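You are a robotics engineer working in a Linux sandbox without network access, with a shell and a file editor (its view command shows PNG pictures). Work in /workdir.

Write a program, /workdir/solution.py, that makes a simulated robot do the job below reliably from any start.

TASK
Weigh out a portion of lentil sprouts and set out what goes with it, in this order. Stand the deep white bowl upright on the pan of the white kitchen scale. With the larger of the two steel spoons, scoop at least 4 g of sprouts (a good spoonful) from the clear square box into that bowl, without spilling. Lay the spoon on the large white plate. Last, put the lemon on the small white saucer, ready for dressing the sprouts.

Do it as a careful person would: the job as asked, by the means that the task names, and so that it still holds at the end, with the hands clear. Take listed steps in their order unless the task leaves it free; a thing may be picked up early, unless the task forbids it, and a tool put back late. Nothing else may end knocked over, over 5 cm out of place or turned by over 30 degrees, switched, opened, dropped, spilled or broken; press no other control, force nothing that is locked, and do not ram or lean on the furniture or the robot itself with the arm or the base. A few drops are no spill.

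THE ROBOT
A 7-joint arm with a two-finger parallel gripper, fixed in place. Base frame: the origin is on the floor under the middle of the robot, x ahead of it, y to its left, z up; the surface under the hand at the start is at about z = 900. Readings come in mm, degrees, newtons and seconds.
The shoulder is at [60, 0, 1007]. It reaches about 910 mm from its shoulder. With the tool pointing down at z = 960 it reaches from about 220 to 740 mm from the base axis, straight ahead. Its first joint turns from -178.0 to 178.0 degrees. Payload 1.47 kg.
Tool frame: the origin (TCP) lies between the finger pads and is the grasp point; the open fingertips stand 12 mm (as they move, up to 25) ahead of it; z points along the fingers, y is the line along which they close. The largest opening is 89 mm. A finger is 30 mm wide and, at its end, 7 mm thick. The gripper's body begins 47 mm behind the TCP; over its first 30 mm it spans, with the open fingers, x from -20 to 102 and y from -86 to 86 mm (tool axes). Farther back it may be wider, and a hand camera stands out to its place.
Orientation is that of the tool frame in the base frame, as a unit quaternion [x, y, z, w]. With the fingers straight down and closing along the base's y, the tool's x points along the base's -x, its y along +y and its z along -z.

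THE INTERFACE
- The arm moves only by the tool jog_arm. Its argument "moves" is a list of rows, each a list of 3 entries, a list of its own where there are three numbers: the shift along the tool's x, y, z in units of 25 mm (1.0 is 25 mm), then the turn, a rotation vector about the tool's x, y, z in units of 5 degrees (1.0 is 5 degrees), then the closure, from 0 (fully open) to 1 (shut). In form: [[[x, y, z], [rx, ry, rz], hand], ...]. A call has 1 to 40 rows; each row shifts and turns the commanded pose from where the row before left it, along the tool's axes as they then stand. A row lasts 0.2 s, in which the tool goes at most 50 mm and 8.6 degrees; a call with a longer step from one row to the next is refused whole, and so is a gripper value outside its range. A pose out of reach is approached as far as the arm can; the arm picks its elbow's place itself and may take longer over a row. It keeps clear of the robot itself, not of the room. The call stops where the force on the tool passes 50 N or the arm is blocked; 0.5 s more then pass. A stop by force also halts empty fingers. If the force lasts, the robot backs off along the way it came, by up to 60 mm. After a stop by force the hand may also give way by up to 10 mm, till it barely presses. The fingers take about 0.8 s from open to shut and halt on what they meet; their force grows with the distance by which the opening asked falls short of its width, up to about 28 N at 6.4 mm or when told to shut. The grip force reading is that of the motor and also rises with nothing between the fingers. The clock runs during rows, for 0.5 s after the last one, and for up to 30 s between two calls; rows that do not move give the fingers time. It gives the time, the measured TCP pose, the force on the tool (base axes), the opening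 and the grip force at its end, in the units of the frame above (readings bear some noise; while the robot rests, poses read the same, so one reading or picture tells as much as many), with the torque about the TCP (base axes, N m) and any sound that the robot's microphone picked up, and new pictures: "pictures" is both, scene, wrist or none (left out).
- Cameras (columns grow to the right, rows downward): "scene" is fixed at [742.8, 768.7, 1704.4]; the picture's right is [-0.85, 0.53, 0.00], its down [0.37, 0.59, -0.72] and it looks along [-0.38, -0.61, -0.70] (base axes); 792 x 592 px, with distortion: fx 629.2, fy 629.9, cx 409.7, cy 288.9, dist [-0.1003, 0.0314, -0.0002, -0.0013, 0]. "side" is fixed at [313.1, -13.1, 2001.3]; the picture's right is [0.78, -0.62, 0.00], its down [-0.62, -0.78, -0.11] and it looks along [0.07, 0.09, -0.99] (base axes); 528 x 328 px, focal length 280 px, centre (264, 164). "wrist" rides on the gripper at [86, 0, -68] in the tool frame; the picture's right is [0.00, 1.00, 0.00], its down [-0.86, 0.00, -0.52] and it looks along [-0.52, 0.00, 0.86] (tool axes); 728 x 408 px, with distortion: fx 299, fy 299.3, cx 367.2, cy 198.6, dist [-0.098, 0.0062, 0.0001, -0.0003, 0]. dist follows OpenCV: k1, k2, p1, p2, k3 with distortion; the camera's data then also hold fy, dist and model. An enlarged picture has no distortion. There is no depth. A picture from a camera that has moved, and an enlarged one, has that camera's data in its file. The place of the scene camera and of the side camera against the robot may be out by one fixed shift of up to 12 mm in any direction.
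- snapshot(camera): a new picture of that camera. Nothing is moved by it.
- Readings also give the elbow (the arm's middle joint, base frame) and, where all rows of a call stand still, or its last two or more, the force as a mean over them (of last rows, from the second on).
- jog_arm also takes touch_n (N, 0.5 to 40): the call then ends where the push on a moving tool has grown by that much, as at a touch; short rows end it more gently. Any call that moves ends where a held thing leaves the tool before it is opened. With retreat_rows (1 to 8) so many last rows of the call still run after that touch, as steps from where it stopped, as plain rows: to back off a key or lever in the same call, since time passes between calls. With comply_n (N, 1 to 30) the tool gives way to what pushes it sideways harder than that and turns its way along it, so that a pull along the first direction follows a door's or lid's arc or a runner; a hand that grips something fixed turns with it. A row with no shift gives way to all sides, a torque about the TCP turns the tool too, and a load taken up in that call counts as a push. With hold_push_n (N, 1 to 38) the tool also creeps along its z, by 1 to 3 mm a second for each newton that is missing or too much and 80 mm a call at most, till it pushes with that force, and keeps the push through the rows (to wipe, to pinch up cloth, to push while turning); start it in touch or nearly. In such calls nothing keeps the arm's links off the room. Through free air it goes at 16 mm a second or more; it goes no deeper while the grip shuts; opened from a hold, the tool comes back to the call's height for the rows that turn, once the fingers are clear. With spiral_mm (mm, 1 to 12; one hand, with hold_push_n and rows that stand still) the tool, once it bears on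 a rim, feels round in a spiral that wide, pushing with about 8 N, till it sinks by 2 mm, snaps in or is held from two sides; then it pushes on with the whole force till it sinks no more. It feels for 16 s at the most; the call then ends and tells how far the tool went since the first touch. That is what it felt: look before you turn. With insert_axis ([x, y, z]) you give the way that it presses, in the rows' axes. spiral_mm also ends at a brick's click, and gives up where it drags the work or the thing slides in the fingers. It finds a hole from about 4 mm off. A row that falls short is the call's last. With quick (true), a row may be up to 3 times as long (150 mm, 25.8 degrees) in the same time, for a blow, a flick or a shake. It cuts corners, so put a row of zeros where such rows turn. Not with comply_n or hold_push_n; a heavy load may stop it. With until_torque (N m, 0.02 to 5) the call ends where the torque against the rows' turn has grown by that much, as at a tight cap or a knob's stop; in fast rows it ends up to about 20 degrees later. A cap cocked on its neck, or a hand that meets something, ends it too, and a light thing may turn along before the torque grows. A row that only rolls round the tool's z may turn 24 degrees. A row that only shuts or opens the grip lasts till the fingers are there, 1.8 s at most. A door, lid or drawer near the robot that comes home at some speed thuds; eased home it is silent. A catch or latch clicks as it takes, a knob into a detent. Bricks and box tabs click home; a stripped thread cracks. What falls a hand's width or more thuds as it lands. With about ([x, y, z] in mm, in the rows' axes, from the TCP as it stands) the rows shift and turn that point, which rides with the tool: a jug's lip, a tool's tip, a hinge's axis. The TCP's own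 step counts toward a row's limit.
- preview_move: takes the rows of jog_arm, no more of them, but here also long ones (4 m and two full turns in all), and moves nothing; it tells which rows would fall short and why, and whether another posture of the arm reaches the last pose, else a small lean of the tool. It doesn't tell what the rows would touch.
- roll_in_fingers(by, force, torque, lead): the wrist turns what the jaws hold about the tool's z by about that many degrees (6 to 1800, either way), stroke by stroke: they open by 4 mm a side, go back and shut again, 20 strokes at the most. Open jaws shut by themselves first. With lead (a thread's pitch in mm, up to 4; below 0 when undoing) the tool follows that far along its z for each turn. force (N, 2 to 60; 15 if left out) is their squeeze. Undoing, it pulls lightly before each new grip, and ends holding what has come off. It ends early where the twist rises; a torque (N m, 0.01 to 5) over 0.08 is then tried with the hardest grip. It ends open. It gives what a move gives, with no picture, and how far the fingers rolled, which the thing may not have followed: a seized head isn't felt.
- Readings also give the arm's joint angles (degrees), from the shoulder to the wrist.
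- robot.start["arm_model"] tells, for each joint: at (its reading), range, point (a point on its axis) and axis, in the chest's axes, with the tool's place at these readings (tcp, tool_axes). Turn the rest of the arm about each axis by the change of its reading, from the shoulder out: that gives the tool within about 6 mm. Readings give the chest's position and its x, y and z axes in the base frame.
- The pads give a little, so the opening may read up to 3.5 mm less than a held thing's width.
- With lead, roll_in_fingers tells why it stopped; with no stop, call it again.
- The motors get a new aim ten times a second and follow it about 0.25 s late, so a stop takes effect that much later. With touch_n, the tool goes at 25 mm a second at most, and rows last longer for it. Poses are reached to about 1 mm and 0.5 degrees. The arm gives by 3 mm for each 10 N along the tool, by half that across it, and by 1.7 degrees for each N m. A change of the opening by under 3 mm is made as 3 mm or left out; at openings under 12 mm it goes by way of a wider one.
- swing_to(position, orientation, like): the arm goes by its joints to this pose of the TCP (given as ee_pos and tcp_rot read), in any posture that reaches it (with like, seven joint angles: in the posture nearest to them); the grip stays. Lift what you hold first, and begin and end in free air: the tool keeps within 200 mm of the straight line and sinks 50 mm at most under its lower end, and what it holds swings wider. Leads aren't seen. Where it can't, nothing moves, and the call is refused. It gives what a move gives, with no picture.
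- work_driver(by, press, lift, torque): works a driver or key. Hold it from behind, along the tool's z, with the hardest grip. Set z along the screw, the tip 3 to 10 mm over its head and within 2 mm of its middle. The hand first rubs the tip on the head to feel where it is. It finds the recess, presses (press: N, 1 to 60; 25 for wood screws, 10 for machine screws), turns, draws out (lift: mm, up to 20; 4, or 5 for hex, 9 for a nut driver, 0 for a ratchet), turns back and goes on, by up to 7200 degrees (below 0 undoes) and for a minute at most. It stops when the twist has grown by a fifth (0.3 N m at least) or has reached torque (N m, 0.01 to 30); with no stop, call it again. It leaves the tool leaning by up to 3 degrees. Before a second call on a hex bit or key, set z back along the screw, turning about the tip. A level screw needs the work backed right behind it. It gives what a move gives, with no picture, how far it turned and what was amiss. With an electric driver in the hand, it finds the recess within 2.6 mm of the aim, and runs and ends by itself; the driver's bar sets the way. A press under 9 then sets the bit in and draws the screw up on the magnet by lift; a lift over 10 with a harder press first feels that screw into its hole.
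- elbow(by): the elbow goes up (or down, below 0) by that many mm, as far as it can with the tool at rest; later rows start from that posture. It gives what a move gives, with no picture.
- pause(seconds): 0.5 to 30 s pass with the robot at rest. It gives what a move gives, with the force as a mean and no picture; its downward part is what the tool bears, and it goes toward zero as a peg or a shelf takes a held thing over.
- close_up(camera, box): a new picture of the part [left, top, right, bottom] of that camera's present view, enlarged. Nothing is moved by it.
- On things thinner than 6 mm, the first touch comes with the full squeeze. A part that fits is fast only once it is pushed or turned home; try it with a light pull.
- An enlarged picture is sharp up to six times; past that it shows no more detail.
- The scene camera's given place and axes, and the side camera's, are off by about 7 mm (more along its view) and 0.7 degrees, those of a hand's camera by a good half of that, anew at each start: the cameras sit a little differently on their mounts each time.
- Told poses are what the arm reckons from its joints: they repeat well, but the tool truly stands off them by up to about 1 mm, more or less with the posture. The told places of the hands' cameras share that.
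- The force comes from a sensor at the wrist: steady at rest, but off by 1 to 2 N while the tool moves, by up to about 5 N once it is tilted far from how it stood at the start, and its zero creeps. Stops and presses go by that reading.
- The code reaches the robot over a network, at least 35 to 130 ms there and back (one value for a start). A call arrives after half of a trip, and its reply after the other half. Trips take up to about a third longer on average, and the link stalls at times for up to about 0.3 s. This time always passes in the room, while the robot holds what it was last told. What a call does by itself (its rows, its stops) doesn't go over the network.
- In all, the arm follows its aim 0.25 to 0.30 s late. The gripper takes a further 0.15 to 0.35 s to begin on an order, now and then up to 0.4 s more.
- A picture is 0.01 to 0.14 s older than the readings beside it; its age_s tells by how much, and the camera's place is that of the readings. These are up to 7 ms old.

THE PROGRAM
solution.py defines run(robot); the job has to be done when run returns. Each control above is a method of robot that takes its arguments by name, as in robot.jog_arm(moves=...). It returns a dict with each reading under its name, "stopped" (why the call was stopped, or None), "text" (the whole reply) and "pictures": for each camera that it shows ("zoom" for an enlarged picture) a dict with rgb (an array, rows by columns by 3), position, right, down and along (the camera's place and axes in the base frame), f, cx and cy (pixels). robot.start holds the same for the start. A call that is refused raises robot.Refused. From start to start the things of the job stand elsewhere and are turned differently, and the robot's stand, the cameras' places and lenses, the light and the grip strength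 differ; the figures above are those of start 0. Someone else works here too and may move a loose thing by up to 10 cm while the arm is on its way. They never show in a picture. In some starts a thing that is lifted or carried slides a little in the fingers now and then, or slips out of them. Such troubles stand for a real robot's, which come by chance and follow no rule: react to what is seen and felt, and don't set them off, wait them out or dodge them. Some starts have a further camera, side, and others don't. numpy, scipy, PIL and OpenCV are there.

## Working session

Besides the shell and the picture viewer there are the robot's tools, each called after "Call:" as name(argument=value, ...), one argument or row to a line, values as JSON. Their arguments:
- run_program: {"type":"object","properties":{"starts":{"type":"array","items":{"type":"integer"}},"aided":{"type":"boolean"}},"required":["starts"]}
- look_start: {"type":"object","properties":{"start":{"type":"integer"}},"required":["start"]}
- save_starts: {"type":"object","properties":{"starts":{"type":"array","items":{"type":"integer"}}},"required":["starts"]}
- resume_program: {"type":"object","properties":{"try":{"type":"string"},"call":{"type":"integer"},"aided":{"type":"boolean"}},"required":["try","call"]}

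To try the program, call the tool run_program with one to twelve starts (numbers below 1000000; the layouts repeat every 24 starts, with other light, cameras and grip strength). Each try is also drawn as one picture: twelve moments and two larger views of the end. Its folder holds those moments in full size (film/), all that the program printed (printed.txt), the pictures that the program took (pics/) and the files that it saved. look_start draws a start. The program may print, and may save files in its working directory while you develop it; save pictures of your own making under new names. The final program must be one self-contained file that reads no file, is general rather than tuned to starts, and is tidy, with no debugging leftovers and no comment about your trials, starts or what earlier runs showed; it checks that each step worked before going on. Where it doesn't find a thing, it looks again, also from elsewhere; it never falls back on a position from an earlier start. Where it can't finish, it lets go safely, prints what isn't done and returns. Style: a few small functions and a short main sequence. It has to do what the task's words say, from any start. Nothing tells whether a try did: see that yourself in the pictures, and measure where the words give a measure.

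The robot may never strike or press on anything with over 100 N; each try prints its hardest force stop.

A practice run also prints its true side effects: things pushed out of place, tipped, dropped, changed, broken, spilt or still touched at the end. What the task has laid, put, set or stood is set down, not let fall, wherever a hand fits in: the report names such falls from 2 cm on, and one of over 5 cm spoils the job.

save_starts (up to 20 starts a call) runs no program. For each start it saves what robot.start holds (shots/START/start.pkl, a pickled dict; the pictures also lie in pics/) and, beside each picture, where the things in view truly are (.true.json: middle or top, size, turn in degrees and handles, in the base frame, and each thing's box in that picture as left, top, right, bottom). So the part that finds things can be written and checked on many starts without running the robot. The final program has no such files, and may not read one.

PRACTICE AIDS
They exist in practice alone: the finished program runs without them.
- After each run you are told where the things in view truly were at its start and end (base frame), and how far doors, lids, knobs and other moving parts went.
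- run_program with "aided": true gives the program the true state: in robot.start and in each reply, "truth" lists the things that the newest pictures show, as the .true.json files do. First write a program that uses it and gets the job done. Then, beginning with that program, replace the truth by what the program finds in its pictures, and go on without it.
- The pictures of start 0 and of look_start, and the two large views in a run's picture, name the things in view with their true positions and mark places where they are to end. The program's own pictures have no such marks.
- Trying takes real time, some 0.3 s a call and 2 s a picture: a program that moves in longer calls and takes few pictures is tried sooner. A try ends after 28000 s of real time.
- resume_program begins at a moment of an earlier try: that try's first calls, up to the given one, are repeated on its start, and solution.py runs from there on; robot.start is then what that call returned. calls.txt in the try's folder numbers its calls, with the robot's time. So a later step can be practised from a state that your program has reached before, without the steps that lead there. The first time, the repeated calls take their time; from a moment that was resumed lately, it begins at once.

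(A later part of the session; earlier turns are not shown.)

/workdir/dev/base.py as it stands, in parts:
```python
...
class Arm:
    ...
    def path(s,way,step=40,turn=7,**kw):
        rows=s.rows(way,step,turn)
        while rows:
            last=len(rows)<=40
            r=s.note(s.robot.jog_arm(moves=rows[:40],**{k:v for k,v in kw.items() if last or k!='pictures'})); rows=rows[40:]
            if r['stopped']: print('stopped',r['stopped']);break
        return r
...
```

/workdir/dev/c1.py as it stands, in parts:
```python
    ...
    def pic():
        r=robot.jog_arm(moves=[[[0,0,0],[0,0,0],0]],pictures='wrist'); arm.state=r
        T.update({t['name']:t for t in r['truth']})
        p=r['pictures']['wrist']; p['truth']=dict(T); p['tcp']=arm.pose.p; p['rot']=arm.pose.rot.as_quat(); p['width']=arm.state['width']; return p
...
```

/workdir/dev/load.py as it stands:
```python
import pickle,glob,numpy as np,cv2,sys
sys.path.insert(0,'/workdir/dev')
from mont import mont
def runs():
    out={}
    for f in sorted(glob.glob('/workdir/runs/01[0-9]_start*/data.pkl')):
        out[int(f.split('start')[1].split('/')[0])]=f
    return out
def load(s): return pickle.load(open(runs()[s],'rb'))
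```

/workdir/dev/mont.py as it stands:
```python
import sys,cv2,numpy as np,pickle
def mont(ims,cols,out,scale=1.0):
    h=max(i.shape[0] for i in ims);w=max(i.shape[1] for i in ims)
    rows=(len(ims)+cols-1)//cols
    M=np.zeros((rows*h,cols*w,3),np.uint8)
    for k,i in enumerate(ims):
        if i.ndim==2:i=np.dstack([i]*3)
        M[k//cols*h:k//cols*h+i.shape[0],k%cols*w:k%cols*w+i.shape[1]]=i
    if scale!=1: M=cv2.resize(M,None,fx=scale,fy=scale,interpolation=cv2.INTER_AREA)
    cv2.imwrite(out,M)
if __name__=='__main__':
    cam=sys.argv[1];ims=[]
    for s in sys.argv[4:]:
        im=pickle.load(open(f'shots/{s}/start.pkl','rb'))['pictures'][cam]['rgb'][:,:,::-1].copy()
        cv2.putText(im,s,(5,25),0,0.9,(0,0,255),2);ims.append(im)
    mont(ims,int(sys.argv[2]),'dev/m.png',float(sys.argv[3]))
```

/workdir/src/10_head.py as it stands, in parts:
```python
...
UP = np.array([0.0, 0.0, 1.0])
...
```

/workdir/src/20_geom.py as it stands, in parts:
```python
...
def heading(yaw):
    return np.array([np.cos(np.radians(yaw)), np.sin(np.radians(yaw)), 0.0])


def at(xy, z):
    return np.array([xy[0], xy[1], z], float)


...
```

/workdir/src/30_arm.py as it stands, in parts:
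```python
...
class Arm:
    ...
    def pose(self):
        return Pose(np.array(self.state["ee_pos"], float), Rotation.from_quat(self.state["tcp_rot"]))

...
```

View /workdir/dev/m.png

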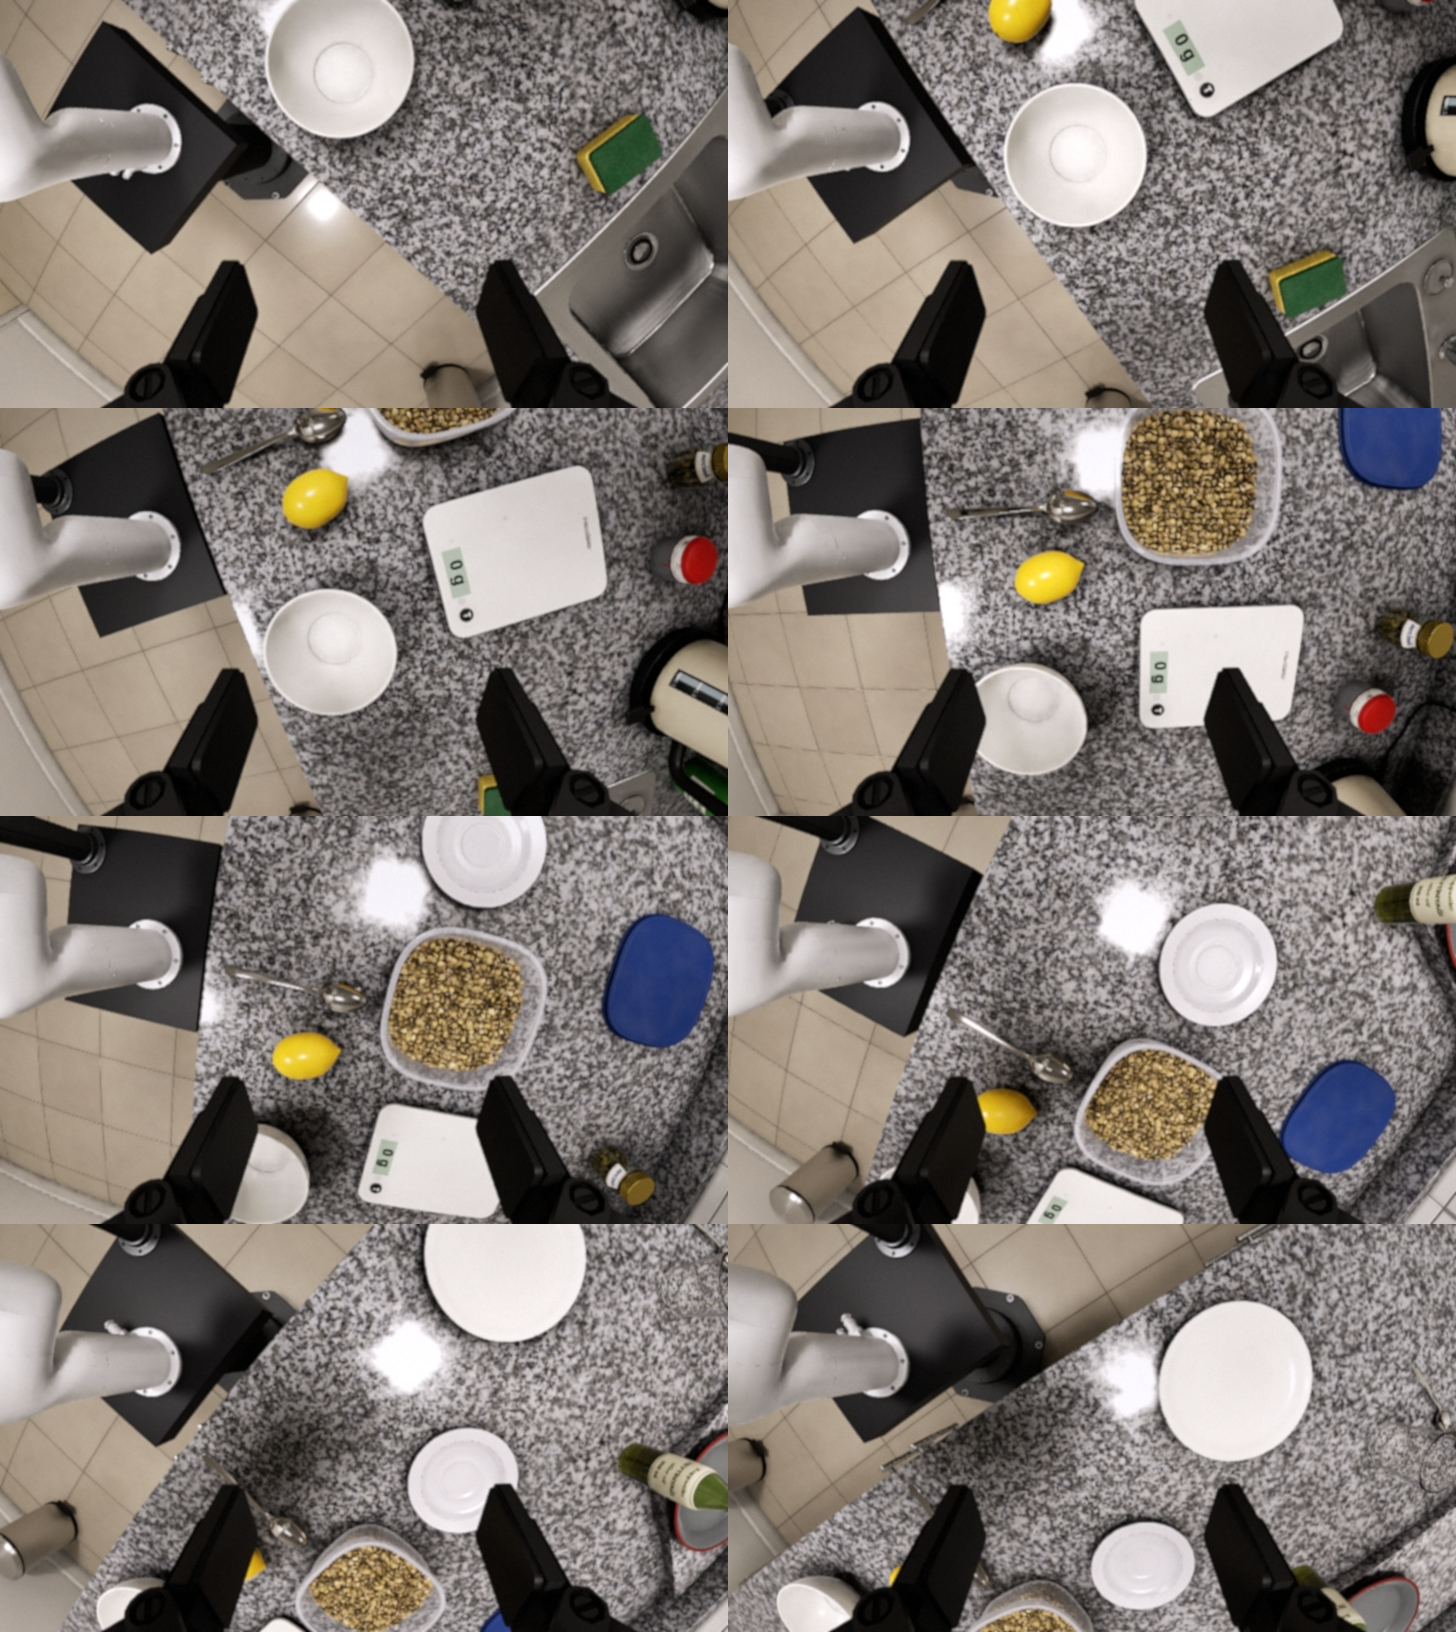

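```bash
cd /workdir && python3 - <<'E'
import sys; sys.path.insert(0,'dev')
from load import *
D=load(52)
mont([D[k]['rgb'][:,:,::-1] for k in ('side plate','saucer','sprout box','kitchen scale pan','cereal bowl','lemon')]+[p['rgb'][:,:,::-1] for p in D['spoon'][:2]],2,'dev/m.png',1.0)
E
```

```text
(no output)
```

View /workdir/dev/m.png

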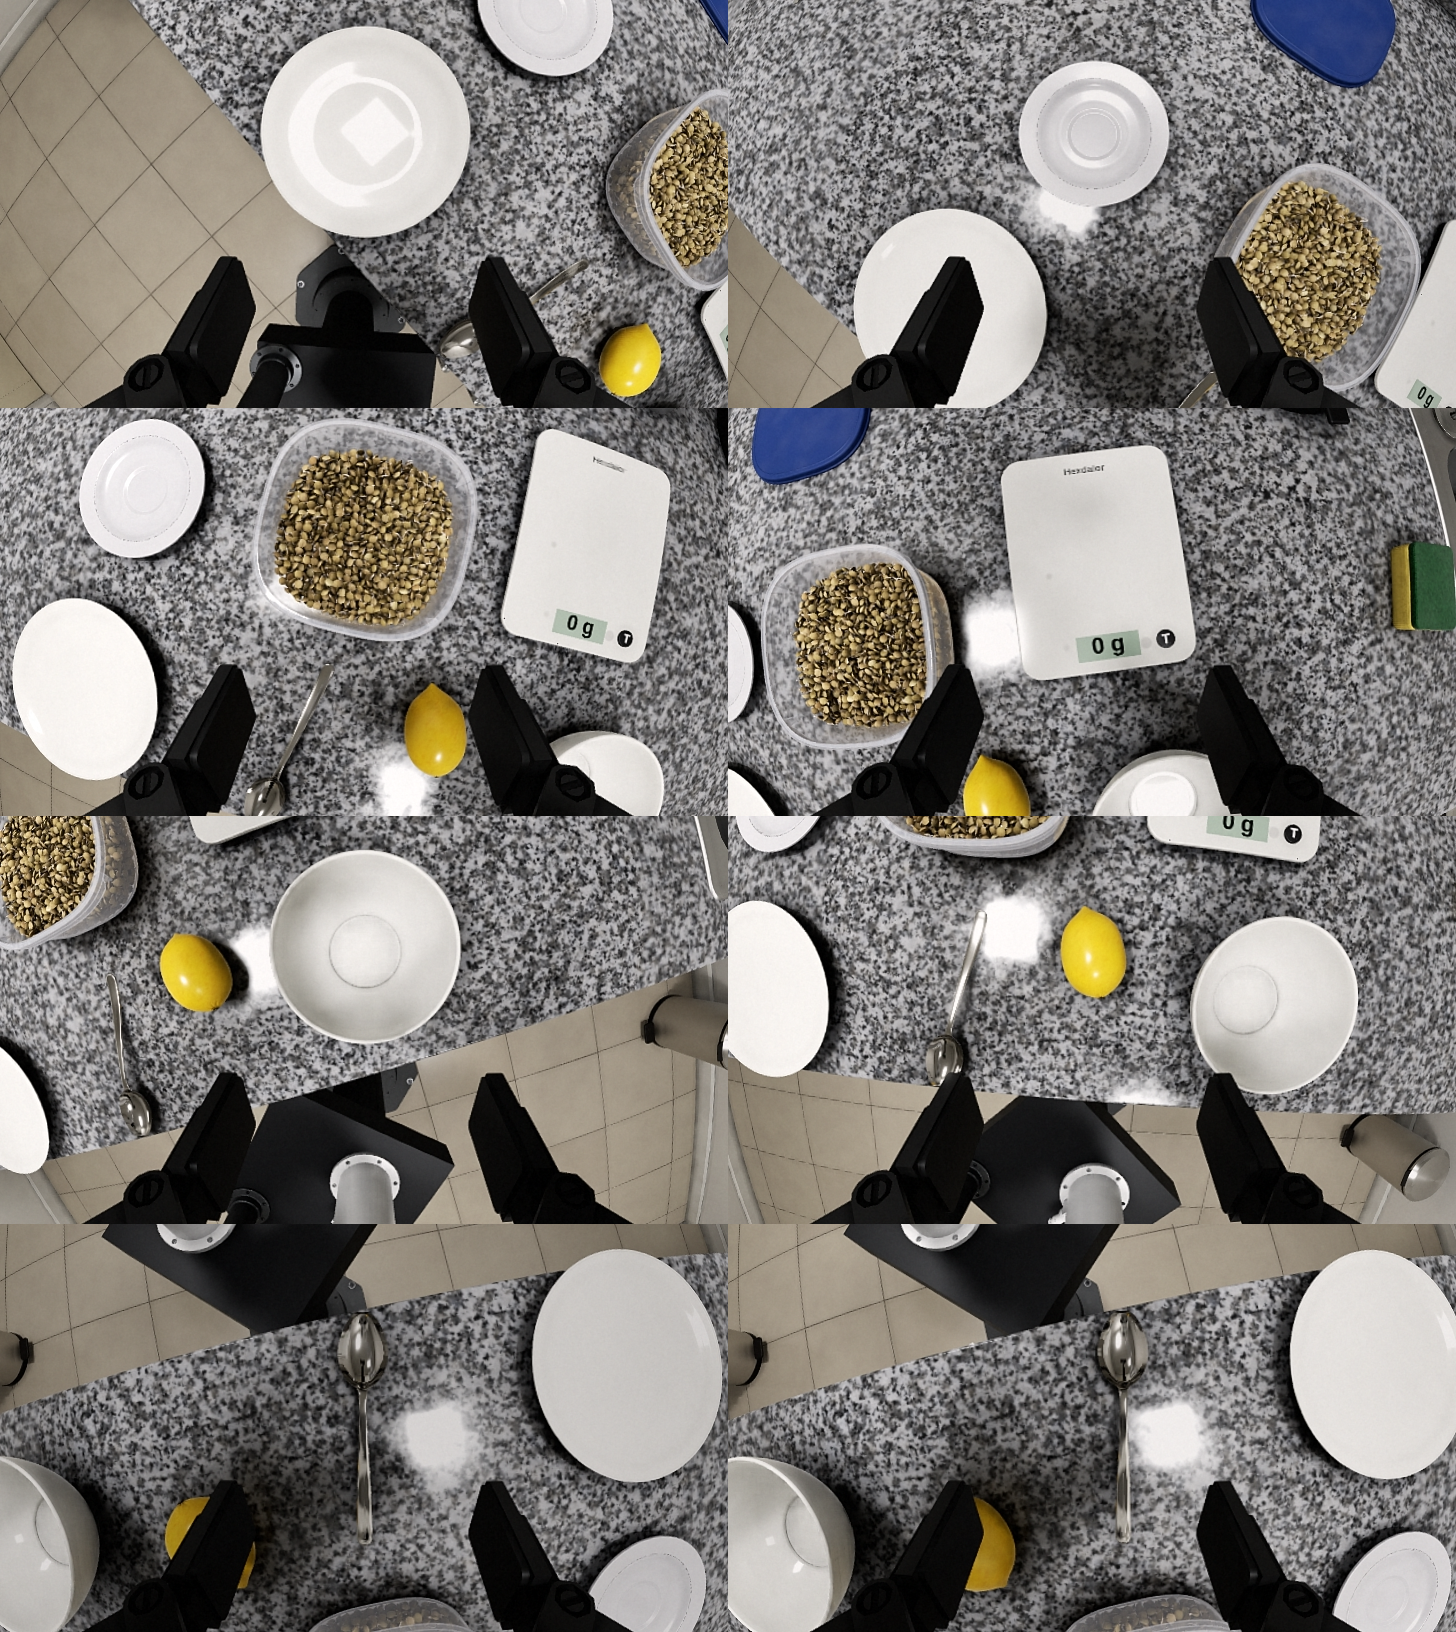

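```bash
cd /workdir && python3 - <<'E'
import sys; sys.path.insert(0,'dev')
from load import *
for s in runs():
    D=load(s); T=D['truth0']
    seq=[('s%d'%i,p) for i,p in enumerate(D['survey'])]+[(k,D[k]) for k in ('side plate','saucer','sprout box','kitchen scale pan','cereal bowl','lemon') if k in D]+[('sp%d'%i,p) for i,p in enumerate(D.get('spoon',[]))]
    T=dict(T)
    for tag,p in seq:
        for n,t in p['truth'].items():
            c=t.get('centre',t.get('top'))
            if n in T:
                c0=T[n].get('centre',T[n].get('top'))
                if c is not None and np.linalg.norm(np.subtract(c,c0))>3: print(s,tag,n,c0,c,T[n].get('yaw'),t.get('yaw'),'tcp',p['tcp'])
            T[n]=t
    print(s,len(seq),sorted(T))
E
```

```text
1 17 ['bottle cap', 'box lid', 'cereal bowl', 'dial', 'jar lid', 'kettle lid', 'kettle switch', 'kitchen scale', 'kitchen scale pan', 'kitchen scale tare button', 'kitchen timer', 'lemon', 'lentil jar', 'oil bottle', 'saucer', 'side plate', 'sponge', 'spoon', 'sprout box', 'tumbler']
8 17 ['bottle cap', 'cereal bowl', 'dial', 'jar lid', 'kettle switch', 'kitchen scale', 'kitchen scale pan', 'kitchen scale tare button', 'kitchen timer', 'lemon', 'lentil jar', 'oil bottle', 'saucer', 'side plate', 'sponge', 'spoon', 'sprout box', 'tumbler']
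48 17 ['bottle cap', 'box lid', 'cereal bowl', 'dial', 'jar lid', 'kettle lid', 'kettle switch', 'kitchen scale', 'kitchen scale pan', 'kitchen scale tare button', 'kitchen timer', 'lemon', 'lentil jar', 'oil bottle', 'saucer', 'side plate', 'sponge', 'spoon', 'sprout box', 'tumbler']
50 17 ['bottle cap', 'box lid', 'cereal bowl', 'dial', 'jar lid', 'kettle switch', 'kitchen scale', 'kitchen scale pan', 'kitchen scale tare button', 'kitchen timer', 'lemon', 'lentil jar', 'oil bottle', 'saucer', 'side plate', 'sponge', 'spoon', 'sprout box']
51 17 ['bottle cap', 'box lid', 'cereal bowl', 'dial', 'jar lid', 'kettle switch', 'kitchen scale', 'kitchen scale pan', 'kitchen scale tare button', 'kitchen timer', 'lemon', 'lentil jar', 'oil bottle', 'saucer', 'side plate', 'sponge', 'spoon', 'sprout box', 'tumbler']
52 17 ['bottle cap', 'box lid', 'cereal bowl', 'dial', 'jar lid', 'kettle lid', 'kettle switch', 'kitchen scale', 'kitchen scale pan', 'kitchen scale tare button', 'kitchen timer', 'lemon', 'lentil jar', 'oil bottle', 'saucer', 'side plate', 'sponge', 'spoon', 'sprout box']
53 17 ['bottle cap', 'box lid', 'cereal bowl', 'dial', 'jar lid', 'kettle lid', 'kettle switch', 'kitchen scale', 'kitchen scale pan', 'kitchen scale tare button', 'kitchen timer', 'lemon', 'lentil jar', 'oil bottle', 'saucer', 'side plate', 'sponge', 'spoon', 'sprout box']
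54 17 ['bottle cap', 'box lid', 'cereal bowl', 'dial', 'jar lid', 'kettle', 'kettle switch', 'kitchen scale', 'kitchen scale pan', 'kitchen scale tare button', 'kitchen timer', 'lemon', 'lentil jar', 'oil bottle', 'saucer', 'side plate', 'sponge', 'spoon', 'sprout box', 'tumbler']
55 17 ['bottle cap', 'cereal bowl', 'dial', 'jar lid', 'kettle lid', 'kettle switch', 'kitchen scale', 'kitchen scale pan', 'kitchen scale tare button', 'kitchen timer', 'lemon', 'lentil jar', 'oil bottle', 'saucer', 'side plate', 'sponge', 'spoon', 'sprout box', 'tumbler']
57 17 ['bottle cap', 'cereal bowl', 'dial', 'jar lid', 'kettle lid', 'kettle switch', 'kitchen scale', 'kitchen scale pan', 'kitchen scale tare button', 'kitchen timer', 'lemon', 'lentil jar', 'oil bottle', 'saucer', 'side plate', 'sponge', 'spoon', 'sprout box']
58 17 ['bottle cap', 'box lid', 'cereal bowl', 'dial', 'jar lid', 'kettle switch', 'kitchen scale', 'kitchen scale pan', 'kitchen scale tare button', 'kitchen timer', 'lemon', 'lentil jar', 'oil bottle', 'saucer', 'side plate', 'sponge', 'spoon', 'sprout box', 'tumbler']
59 13 ['bottle cap', 'box lid', 'cereal bowl', 'dial', 'jar lid', 'kettle lid', 'kettle switch', 'kitchen scale', 'kitchen scale pan', 'kitchen scale tare button', 'kitchen timer', 'lemon', 'lentil jar', 'oil bottle', 'saucer', 'side plate', 'sponge', 'spoon', 'sprout box']
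```

```bash
cd /workdir && cat > src/40_view.py <<'E'


# ---------------------------------------------------------------- pictures

def project(pic, points):
    """Pixel columns and rows of base-frame points, far outside the picture where the lens can't see them."""
    offset = np.asarray(points, float) - pic["position"]
    depth = np.maximum(offset @ pic["along"], 1e-3)
    x, y = offset @ pic["right"] / depth, offset @ pic["down"] / depth
    k1, k2, p1, p2, k3 = pic.get("dist", np.zeros(5))
    r2 = np.minimum(x * x + y * y, 3.0)
    gain = 1 + r2 * (k1 + r2 * (k2 + r2 * k3))
    u = x * gain + 2 * p1 * x * y + p2 * (r2 + 2 * x * x)
    v = y * gain + 2 * p2 * x * y + p1 * (r2 + 2 * y * y)
    return np.stack([pic["cx"] + pic["f"] * u, pic["cy"] + pic.get("fy", pic["f"]) * v], -1).clip(-3e3, 3e3)


def unhidden(pic, pose, opening):
    """Mask of the pixels that the fingers don't cover."""
    mask = np.ones(pic["rgb"].shape[:2], np.uint8)
    tip = 14 if opening > 80 else 27
    for side in (-1, 1):
        corners = [(x, side * (opening / 2 + y), z) for x in (-19, 19)
                   for y, z in ((-3, tip), (11, tip), (-8, -45), (36, -45))]
        outline = project(pic, pose.p + pose.rot.apply(corners)).astype(np.int32)
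        cv2.fillConvexPoly(mask, cv2.convexHull(outline), 0)
    return mask


class Chart:
    """A square of the counter seen from straight above; columns run along yaw, rows across it."""

    def __init__(self, centre, half, cell, yaw=0.0):
        steps = np.arange(-half, half + cell / 2, cell)
        along, across = np.meshgrid(steps, steps)
        self.cell = cell
        self.points = at(centre, 0) + along[..., None] * heading(yaw) + across[..., None] * heading(yaw + 90)

    def draw(self, pic, image, height):
        """An image of this picture's size laid on the plane at that height, with zeros where it isn't seen."""
        pixels = project(pic, self.points + UP * height).astype(np.float32)
        return cv2.remap(image.astype(np.float32), pixels, None, cv2.INTER_LINEAR)
E
cat >> dev/load.py <<'E'
def lib(*parts):
    src=''.join(open(f).read() for f in sorted(glob.glob('/workdir/src/*.py')) if not parts or f.split('/')[-1][:2] in parts)
    ns={}; exec(compile(src,'lib','exec'),ns); return ns
def prep(L,p):
    if 'free' not in p: p['free']=L['unhidden'](p,L['Pose'](np.array(p['tcp']),L['Rotation'].from_quat(p['rot'])),p['width'])
    return p
def cen(t): return np.array(t.get('centre',t.get('top')))
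E
python3 - <<'E'
import sys; sys.path.insert(0,'dev')
from load import *
L=lib(); globals().update(L)
ims=[]
for s in runs():
    D=load(s); sp=D['truth0']['spoon']; c=cen(sp)
    ps=sorted(D['survey'],key=lambda p:np.linalg.norm(project(p,c)-[364,150]))[:2]
    for p in ps:
        prep(L,p)
        ch=Chart(c,130,0.75,sp['yaw'])
        im=ch.draw(p,p['rgb']*p['free'][...,None],909)[100:250].astype(np.uint8)[:,:,::-1].copy()
        cv2.putText(im,str(s),(5,20),0,0.7,(0,0,255),2); ims.append(im)
mont(ims,4,'dev/m.png',1.0)
p=prep(L,D['survey'][3]); im=p['rgb'][:,:,::-1].copy(); im[p['free']==0,2]=160; cv2.imwrite('dev/m1.png',im)
E
```

```text
(no output)
```

View /workdir/dev/m.png

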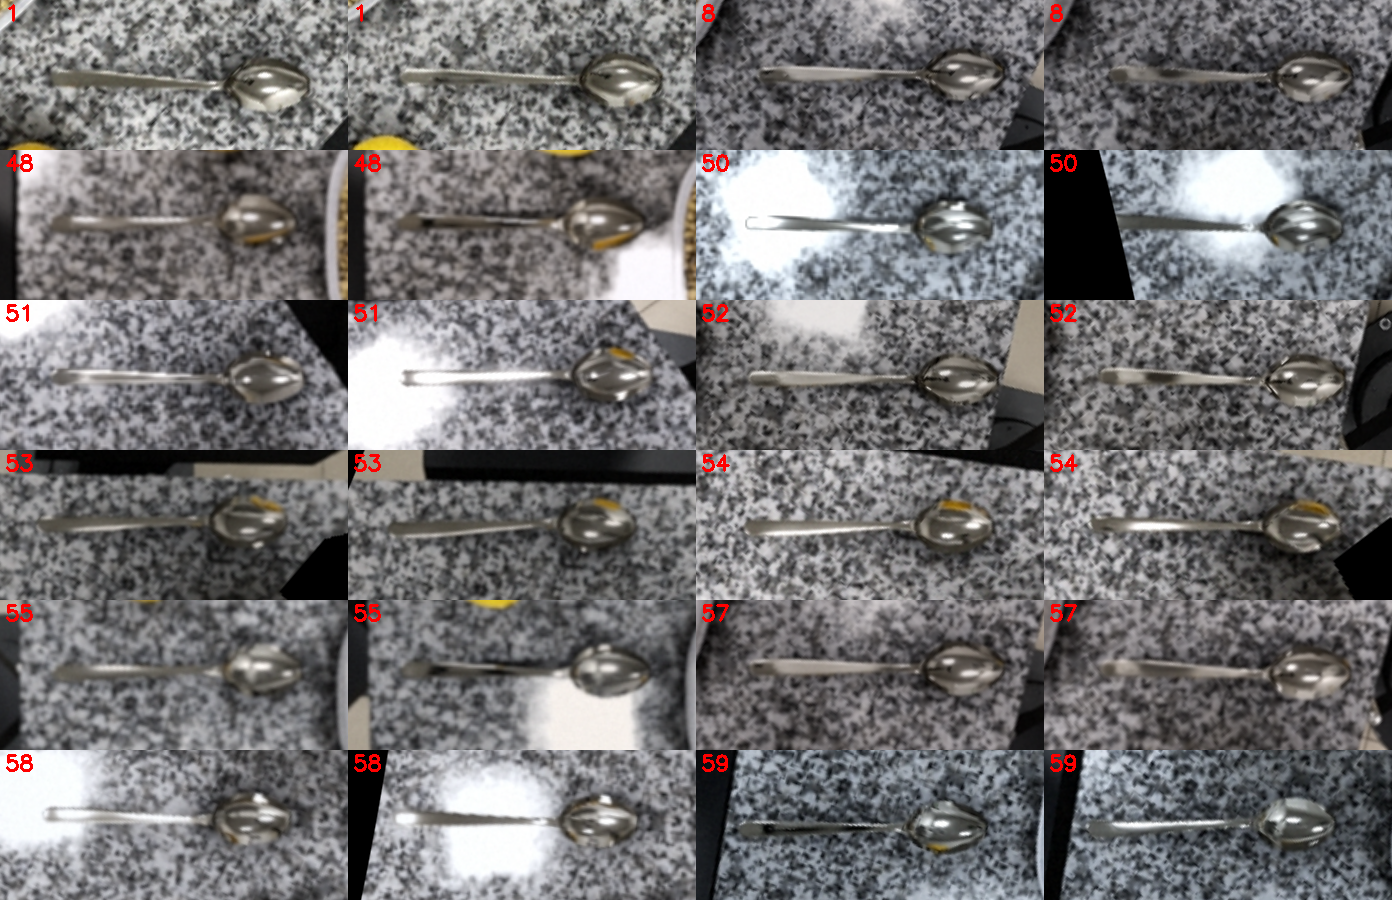

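View /workdir/dev/m1.png

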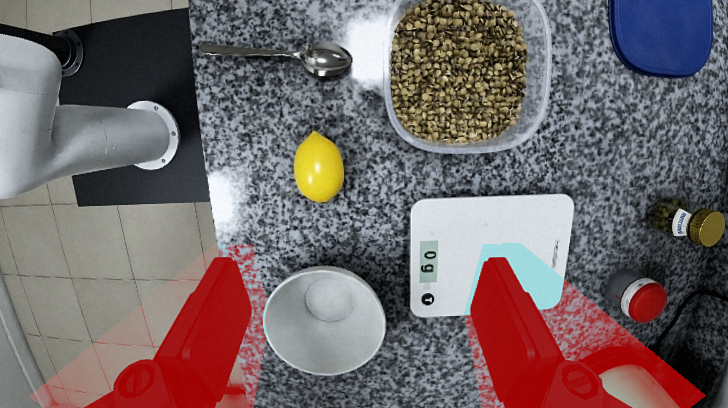

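```bash
cd /workdir && sed -i 's/(-8, -45), (36, -45)/(-5, -45), (24, -45)/' src/40_view.py && python3 - <<'E'
import sys; sys.path.insert(0,'dev')
from load import *
L=lib(); globals().update(L)
ims=[]
for s in runs():
    D=load(s); sp=D['truth0']['spoon']; c=cen(sp)
    ps=sorted(D['survey'],key=lambda p:np.linalg.norm(project(p,c)-[364,150]))[:1]
    for p in ps:
        prep(L,p)
        ch=Chart(c,130,0.75,sp['yaw'])
        rgb=cv2.GaussianBlur(p['rgb'].astype(np.float32),(0,0),1.2)
        warm=(rgb[...,0]-rgb[...,2])/(rgb.sum(2)/3+20)
        w=ch.draw(p,warm,909)[100:250]; w-=np.median(w)
        g=ch.draw(p,np.log(p['rgb'].mean(2)+20),909)[100:250]
        gx=np.abs(cv2.Sobel(cv2.GaussianBlur(g,(0,0),1.0),-1,1,0)); gx=cv2.GaussianBlur(gx,(0,0),sigmaX=4,sigmaY=1)
        for im in (128+w*800,gx/np.median(gx)*128):
            im=np.dstack([im.clip(0,255).astype(np.uint8)]*3)
            cv2.putText(im,str(s),(5,20),0,0.7,(0,0,255),2); ims.append(im)
mont(ims,4,'dev/m.png',1.0)
E
```

```text
(no output)
```

View /workdir/dev/m.png

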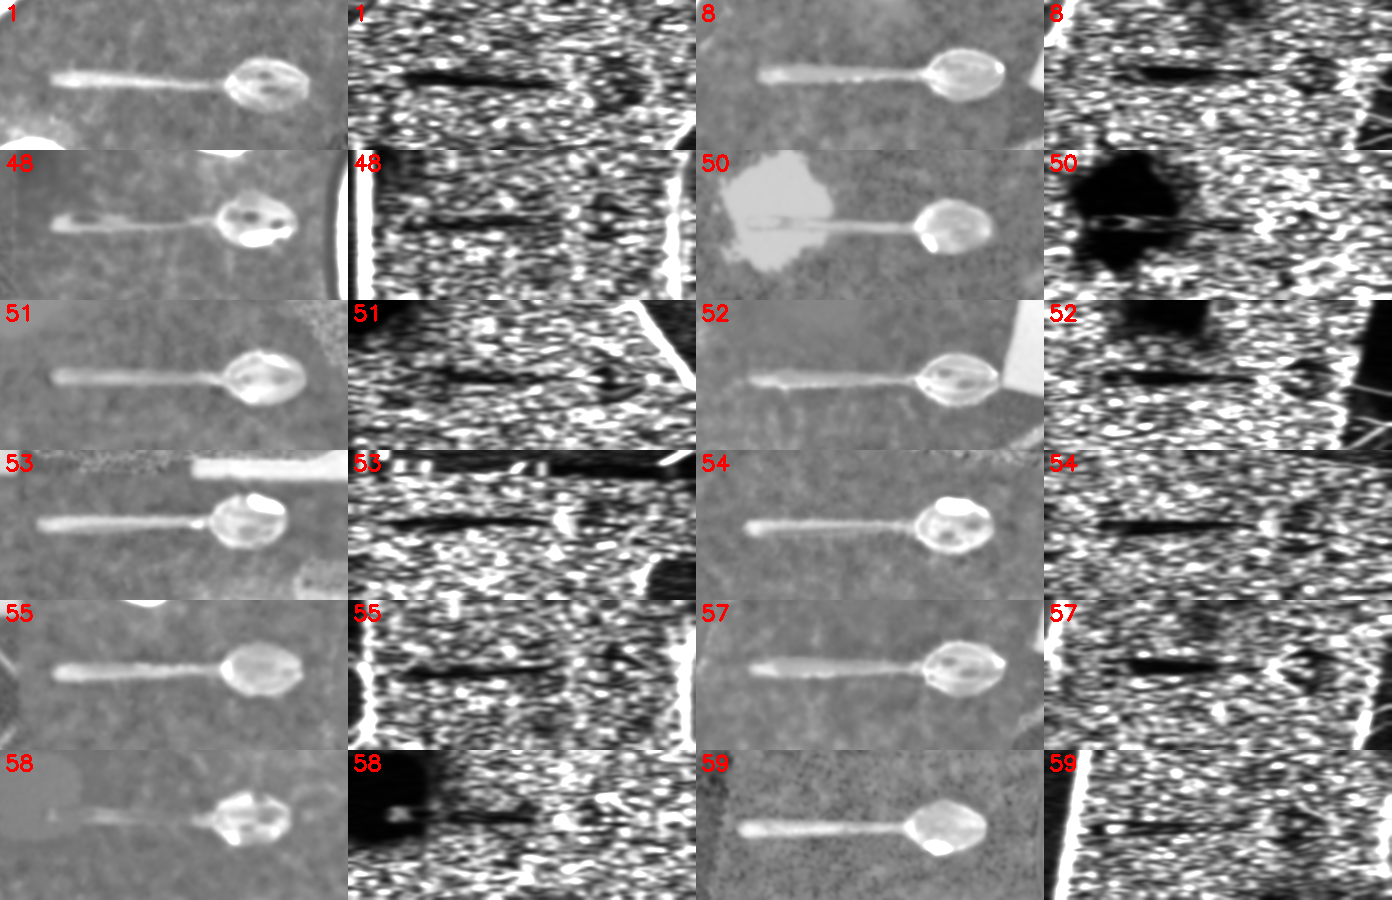

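```bash
cd /workdir && python3 - <<'E'
import sys; sys.path.insert(0,'dev')
from load import *
L=lib(); globals().update(L)
np.set_printoptions(precision=2,suppress=True,linewidth=200)
for s in runs():
    D=load(s); T=D['truth0']; out=[]
    for name,z,r in (('cereal bowl',968,66),('saucer',919,66),('side plate',920,90),('kitchen scale',918,60),('sprout box',938,50),('lemon',935,18)):
        c=cen(T[name]); p=min(D['survey'],key=lambda p:np.linalg.norm(project(p,c)-[364,150])); prep(L,p)
        rgb=cv2.blur(p['rgb'].astype(np.float32),(3,3)); g=rgb.mean(2)
        rough=cv2.blur(np.abs(g-cv2.blur(g,(9,9))),(9,9))/(g+20)
        sat=(rgb.max(2)-rgb.min(2))/(rgb.max(2)+10)
        gm=(rough>0.06)&(sat<0.25)&(p['free']>0)&(g>40)
        ref=np.median(rgb[gm],0); n=rgb/ref
        op=cv2.morphologyEx(n.mean(2),cv2.MORPH_OPEN,np.ones((7,7)))
        P=project(p,[at(c,z)+r*heading(a) for a in range(0,360,10)]).round().astype(int); P=P[(P[:,1]>=0)&(P[:,1]<408)]
        nb=cv2.blur(n,(7,7))
        warm=(nb[...,0]-nb[...,2])/nb.mean(2); grn=(nb[...,1]-nb[...,0])/nb.mean(2)
        if name in('sprout box','lemon'): out.append('%s w%s g%s v%.2f'%(name[:3],np.percentile(warm[P[:,1],P[:,0]],[10,90]),np.percentile(grn[P[:,1],P[:,0]],[10,90]),np.median(op[P[:,1],P[:,0]])))
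        else: out.append('%s %s w%.2f'%(name[:3],np.percentile(op[P[:,1],P[:,0]],[5,50]),np.median(warm[P[:,1],P[:,0]])))
    print(s,ref.round(),np.percentile(op[gm],[50,95,99]),'\n   ',' '.join(out))
E
```

```text
1 [124. 124. 122.] [0.83 1.5  1.93] 
    cer [1.45 1.73] w0.03 sau [1.72 1.75] w-0.00 sid [1.64 1.65] w-0.02 kit [1.91 1.96] w0.02 spr w[0.47 0.6 ] g[-0.2  -0.14] v0.68 lem w[0.9  1.24] g[-0.18 -0.01] v1.51Traceback (most recent call last):
  File "<stdin>", line 8, in <module>
KeyError: 'kitchen scale'
```

```bash
cd /workdir && cat >> dev/load.py <<'E'
def truths(D):
    T=dict(D['truth0']); T.update(D['survey'][-1]['truth']); return T
E
python3 - <<'E'
import sys; sys.path.insert(0,'dev')
from load import *
L=lib(); globals().update(L)
np.set_printoptions(precision=2,suppress=True,linewidth=200)
for s in runs():
    D=load(s); T=truths(D); out=[]
    for name,z,r in (('cereal bowl',968,66),('saucer',919,66),('side plate',920,90),('kitchen scale',918,60),('sprout box',938,50),('lemon',935,18)):
        c=cen(T[name]); p=min(D['survey'],key=lambda p:np.linalg.norm(project(p,c)-[364,150])); prep(L,p)
        rgb=cv2.blur(p['rgb'].astype(np.float32),(3,3)); g=rgb.mean(2)
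        rough=cv2.blur(np.abs(g-cv2.blur(g,(9,9))),(9,9))/(g+20)
        sat=(rgb.max(2)-rgb.min(2))/(rgb.max(2)+10)
        gm=(rough>0.06)&(sat<0.25)&(p['free']>0)&(g>40)
        ref=np.median(rgb[gm],0); n=rgb/ref
        op=cv2.morphologyEx(n.mean(2),cv2.MORPH_OPEN,np.ones((7,7)))
        P=project(p,[at(c,z)+r*heading(a) for a in range(0,360,10)]).round().astype(int); P=P[(P[:,1]>=0)&(P[:,1]<408)]
        nb=cv2.blur(n,(7,7))
        warm=(nb[...,0]-nb[...,2])/nb.mean(2); grn=(nb[...,1]-nb[...,0])/nb.mean(2)
        if name in('sprout box','lemon'): out.append('%s w%s g%s v%.2f'%(name[:3],np.percentile(warm[P[:,1],P[:,0]],[10,90]),np.percentile(grn[P[:,1],P[:,0]],[10,90]),np.median(op[P[:,1],P[:,0]])))
        else: out.append('%s %s w%.2f'%(name[:3],np.percentile(op[P[:,1],P[:,0]],[5,50]),np.median(warm[P[:,1],P[:,0]])))
    print(s,ref.round(),np.percentile(op[gm],[50,80,90]),'\n   ',' '.join(out))
E
```

```text
1 [124. 124. 122.] [0.83 1.09 1.29] 
    cer [1.45 1.73] w0.03 sau [1.72 1.75] w-0.00 sid [1.64 1.65] w-0.02 kit [1.91 1.96] w0.02 spr w[0.47 0.6 ] g[-0.2  -0.14] v0.68 lem w[0.9  1.24] g[-0.18 -0.01] v1.51
8 [93. 92. 95.] [0.81 1.08 1.29] 
    cer [1.37 1.87] w0.07 sau [0.74 1.67] w0.03 sid [0.81 1.87] w0.05 kit [1.84 1.92] w0.06 spr w[0.52 0.65] g[-0.24 -0.17] v0.49 lem w[1.14 1.35] g[-0.3  -0.17] v1.44
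48 [115. 110. 109.] [0.89 1.09 1.22] 
    cer [1.44 1.89] w-0.01 sau [1.81 1.87] w-0.04 sid [1.86 1.89] w-0.03 kit [1.98 2.08] w-0.03 spr w[0.48 0.61] g[-0.21 -0.15] v0.76 lem w[0.99 1.24] g[-0.15 -0.09] v1.52
50 [111. 118. 125.] [0.84 1.07 1.28] 
    cer [1.58 1.87] w0.07 sau [1.79 1.81] w0.07 sid [0.05 1.88] w0.06 kit [1.99 2.02] w0.05 spr w[0.53 0.67] g[-0.24 -0.18] v0.52 lem w[0.96 1.25] g[-0.2  -0.12] v1.55
51 [116. 115. 120.] [0.84 1.06 1.25] 
    cer [1.41 1.87] w0.05 sau [1.77 1.85] w0.02 sid [1.84 1.88] w0.02 kit [1.91 1.97] w0.04 spr w[0.52 0.66] g[-0.23 -0.17] v0.57 lem w[1.09 1.24] g[-0.2  -0.13] v1.49
52 [103. 101. 102.] [0.8  1.07 1.29] 
    cer [1.54 1.93] w0.02 sau [1.22 1.82] w-0.01 sid [1.86 1.88] w0.01 kit [1.81 1.9 ] w0.02 spr w[0.52 0.68] g[-0.25 -0.17] v0.52 lem w[1.11 1.3 ] g[-0.21 -0.15] v1.44
53 [100. 100. 100.] [0.85 1.08 1.25] 
    cer [1.34 1.89] w0.05 sau [1.63 1.82] w0.02 sid [1.73 1.79] w0.04 kit [1.93 2.02] w0.04 spr w[0.51 0.65] g[-0.22 -0.18] v0.63 lem w[0.95 1.26] g[-0.24 -0.15] v1.48
54 [119. 117. 118.] [0.82 1.08 1.26] 
    cer [1.36 1.81] w0.03 sau [1.69 1.7 ] w-0.01 sid [1.69 1.7 ] w-0.01 kit [1.88 1.93] w0.02 spr w[0.52 0.65] g[-0.23 -0.17] v0.56 lem w[0.88 1.24] g[-0.19 -0.05] v1.45
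55 [108. 109. 111.] [0.89 1.1  1.24] 
    cer [1.33 1.6 ] w0.06 sau [0.1  1.77] w0.03 sid [1.84 1.91] w0.06 kit [0.08 1.99] w0.05 spr w[0.5  0.63] g[-0.22 -0.16] v0.69 lem w[0.96 1.26] g[-0.2  -0.15] v1.40
57 [105. 101. 103.] [0.85 1.08 1.27] 
    cer [1.43 1.88] w0.03 sau [1.9  1.94] w-0.00 sid [1.85 1.92] w0.02 kit [1.82 1.93] w0.02 spr w[0.51 0.66] g[-0.23 -0.18] v0.59 lem w[0.98 1.28] g[-0.25 -0.12] v1.44
58 [124. 125. 128.] [0.85 1.08 1.25] 
    cer [1.29 1.62] w0.03 sau [0.07 1.29] w-0.01 sid [0.87 1.76] w0.00 kit [0.11 1.87] w0.01 spr w[0.47 0.62] g[-0.22 -0.15] v0.65 lem w[1.02 1.23] g[-0.16 -0.13] v1.33
59 [ 97. 103. 110.] [0.8  1.05 1.25] 
    cer [1.5 1.9] w0.07 sau [1.77 1.92] w0.05 sid [1.67 1.93] w0.07 kit [2.04 2.14] w0.07 spr w[0.48 0.64] g[-0.22 -0.17] v0.65 lem w[0.95 1.32] g[-0.24 -0.16] v1.60
```

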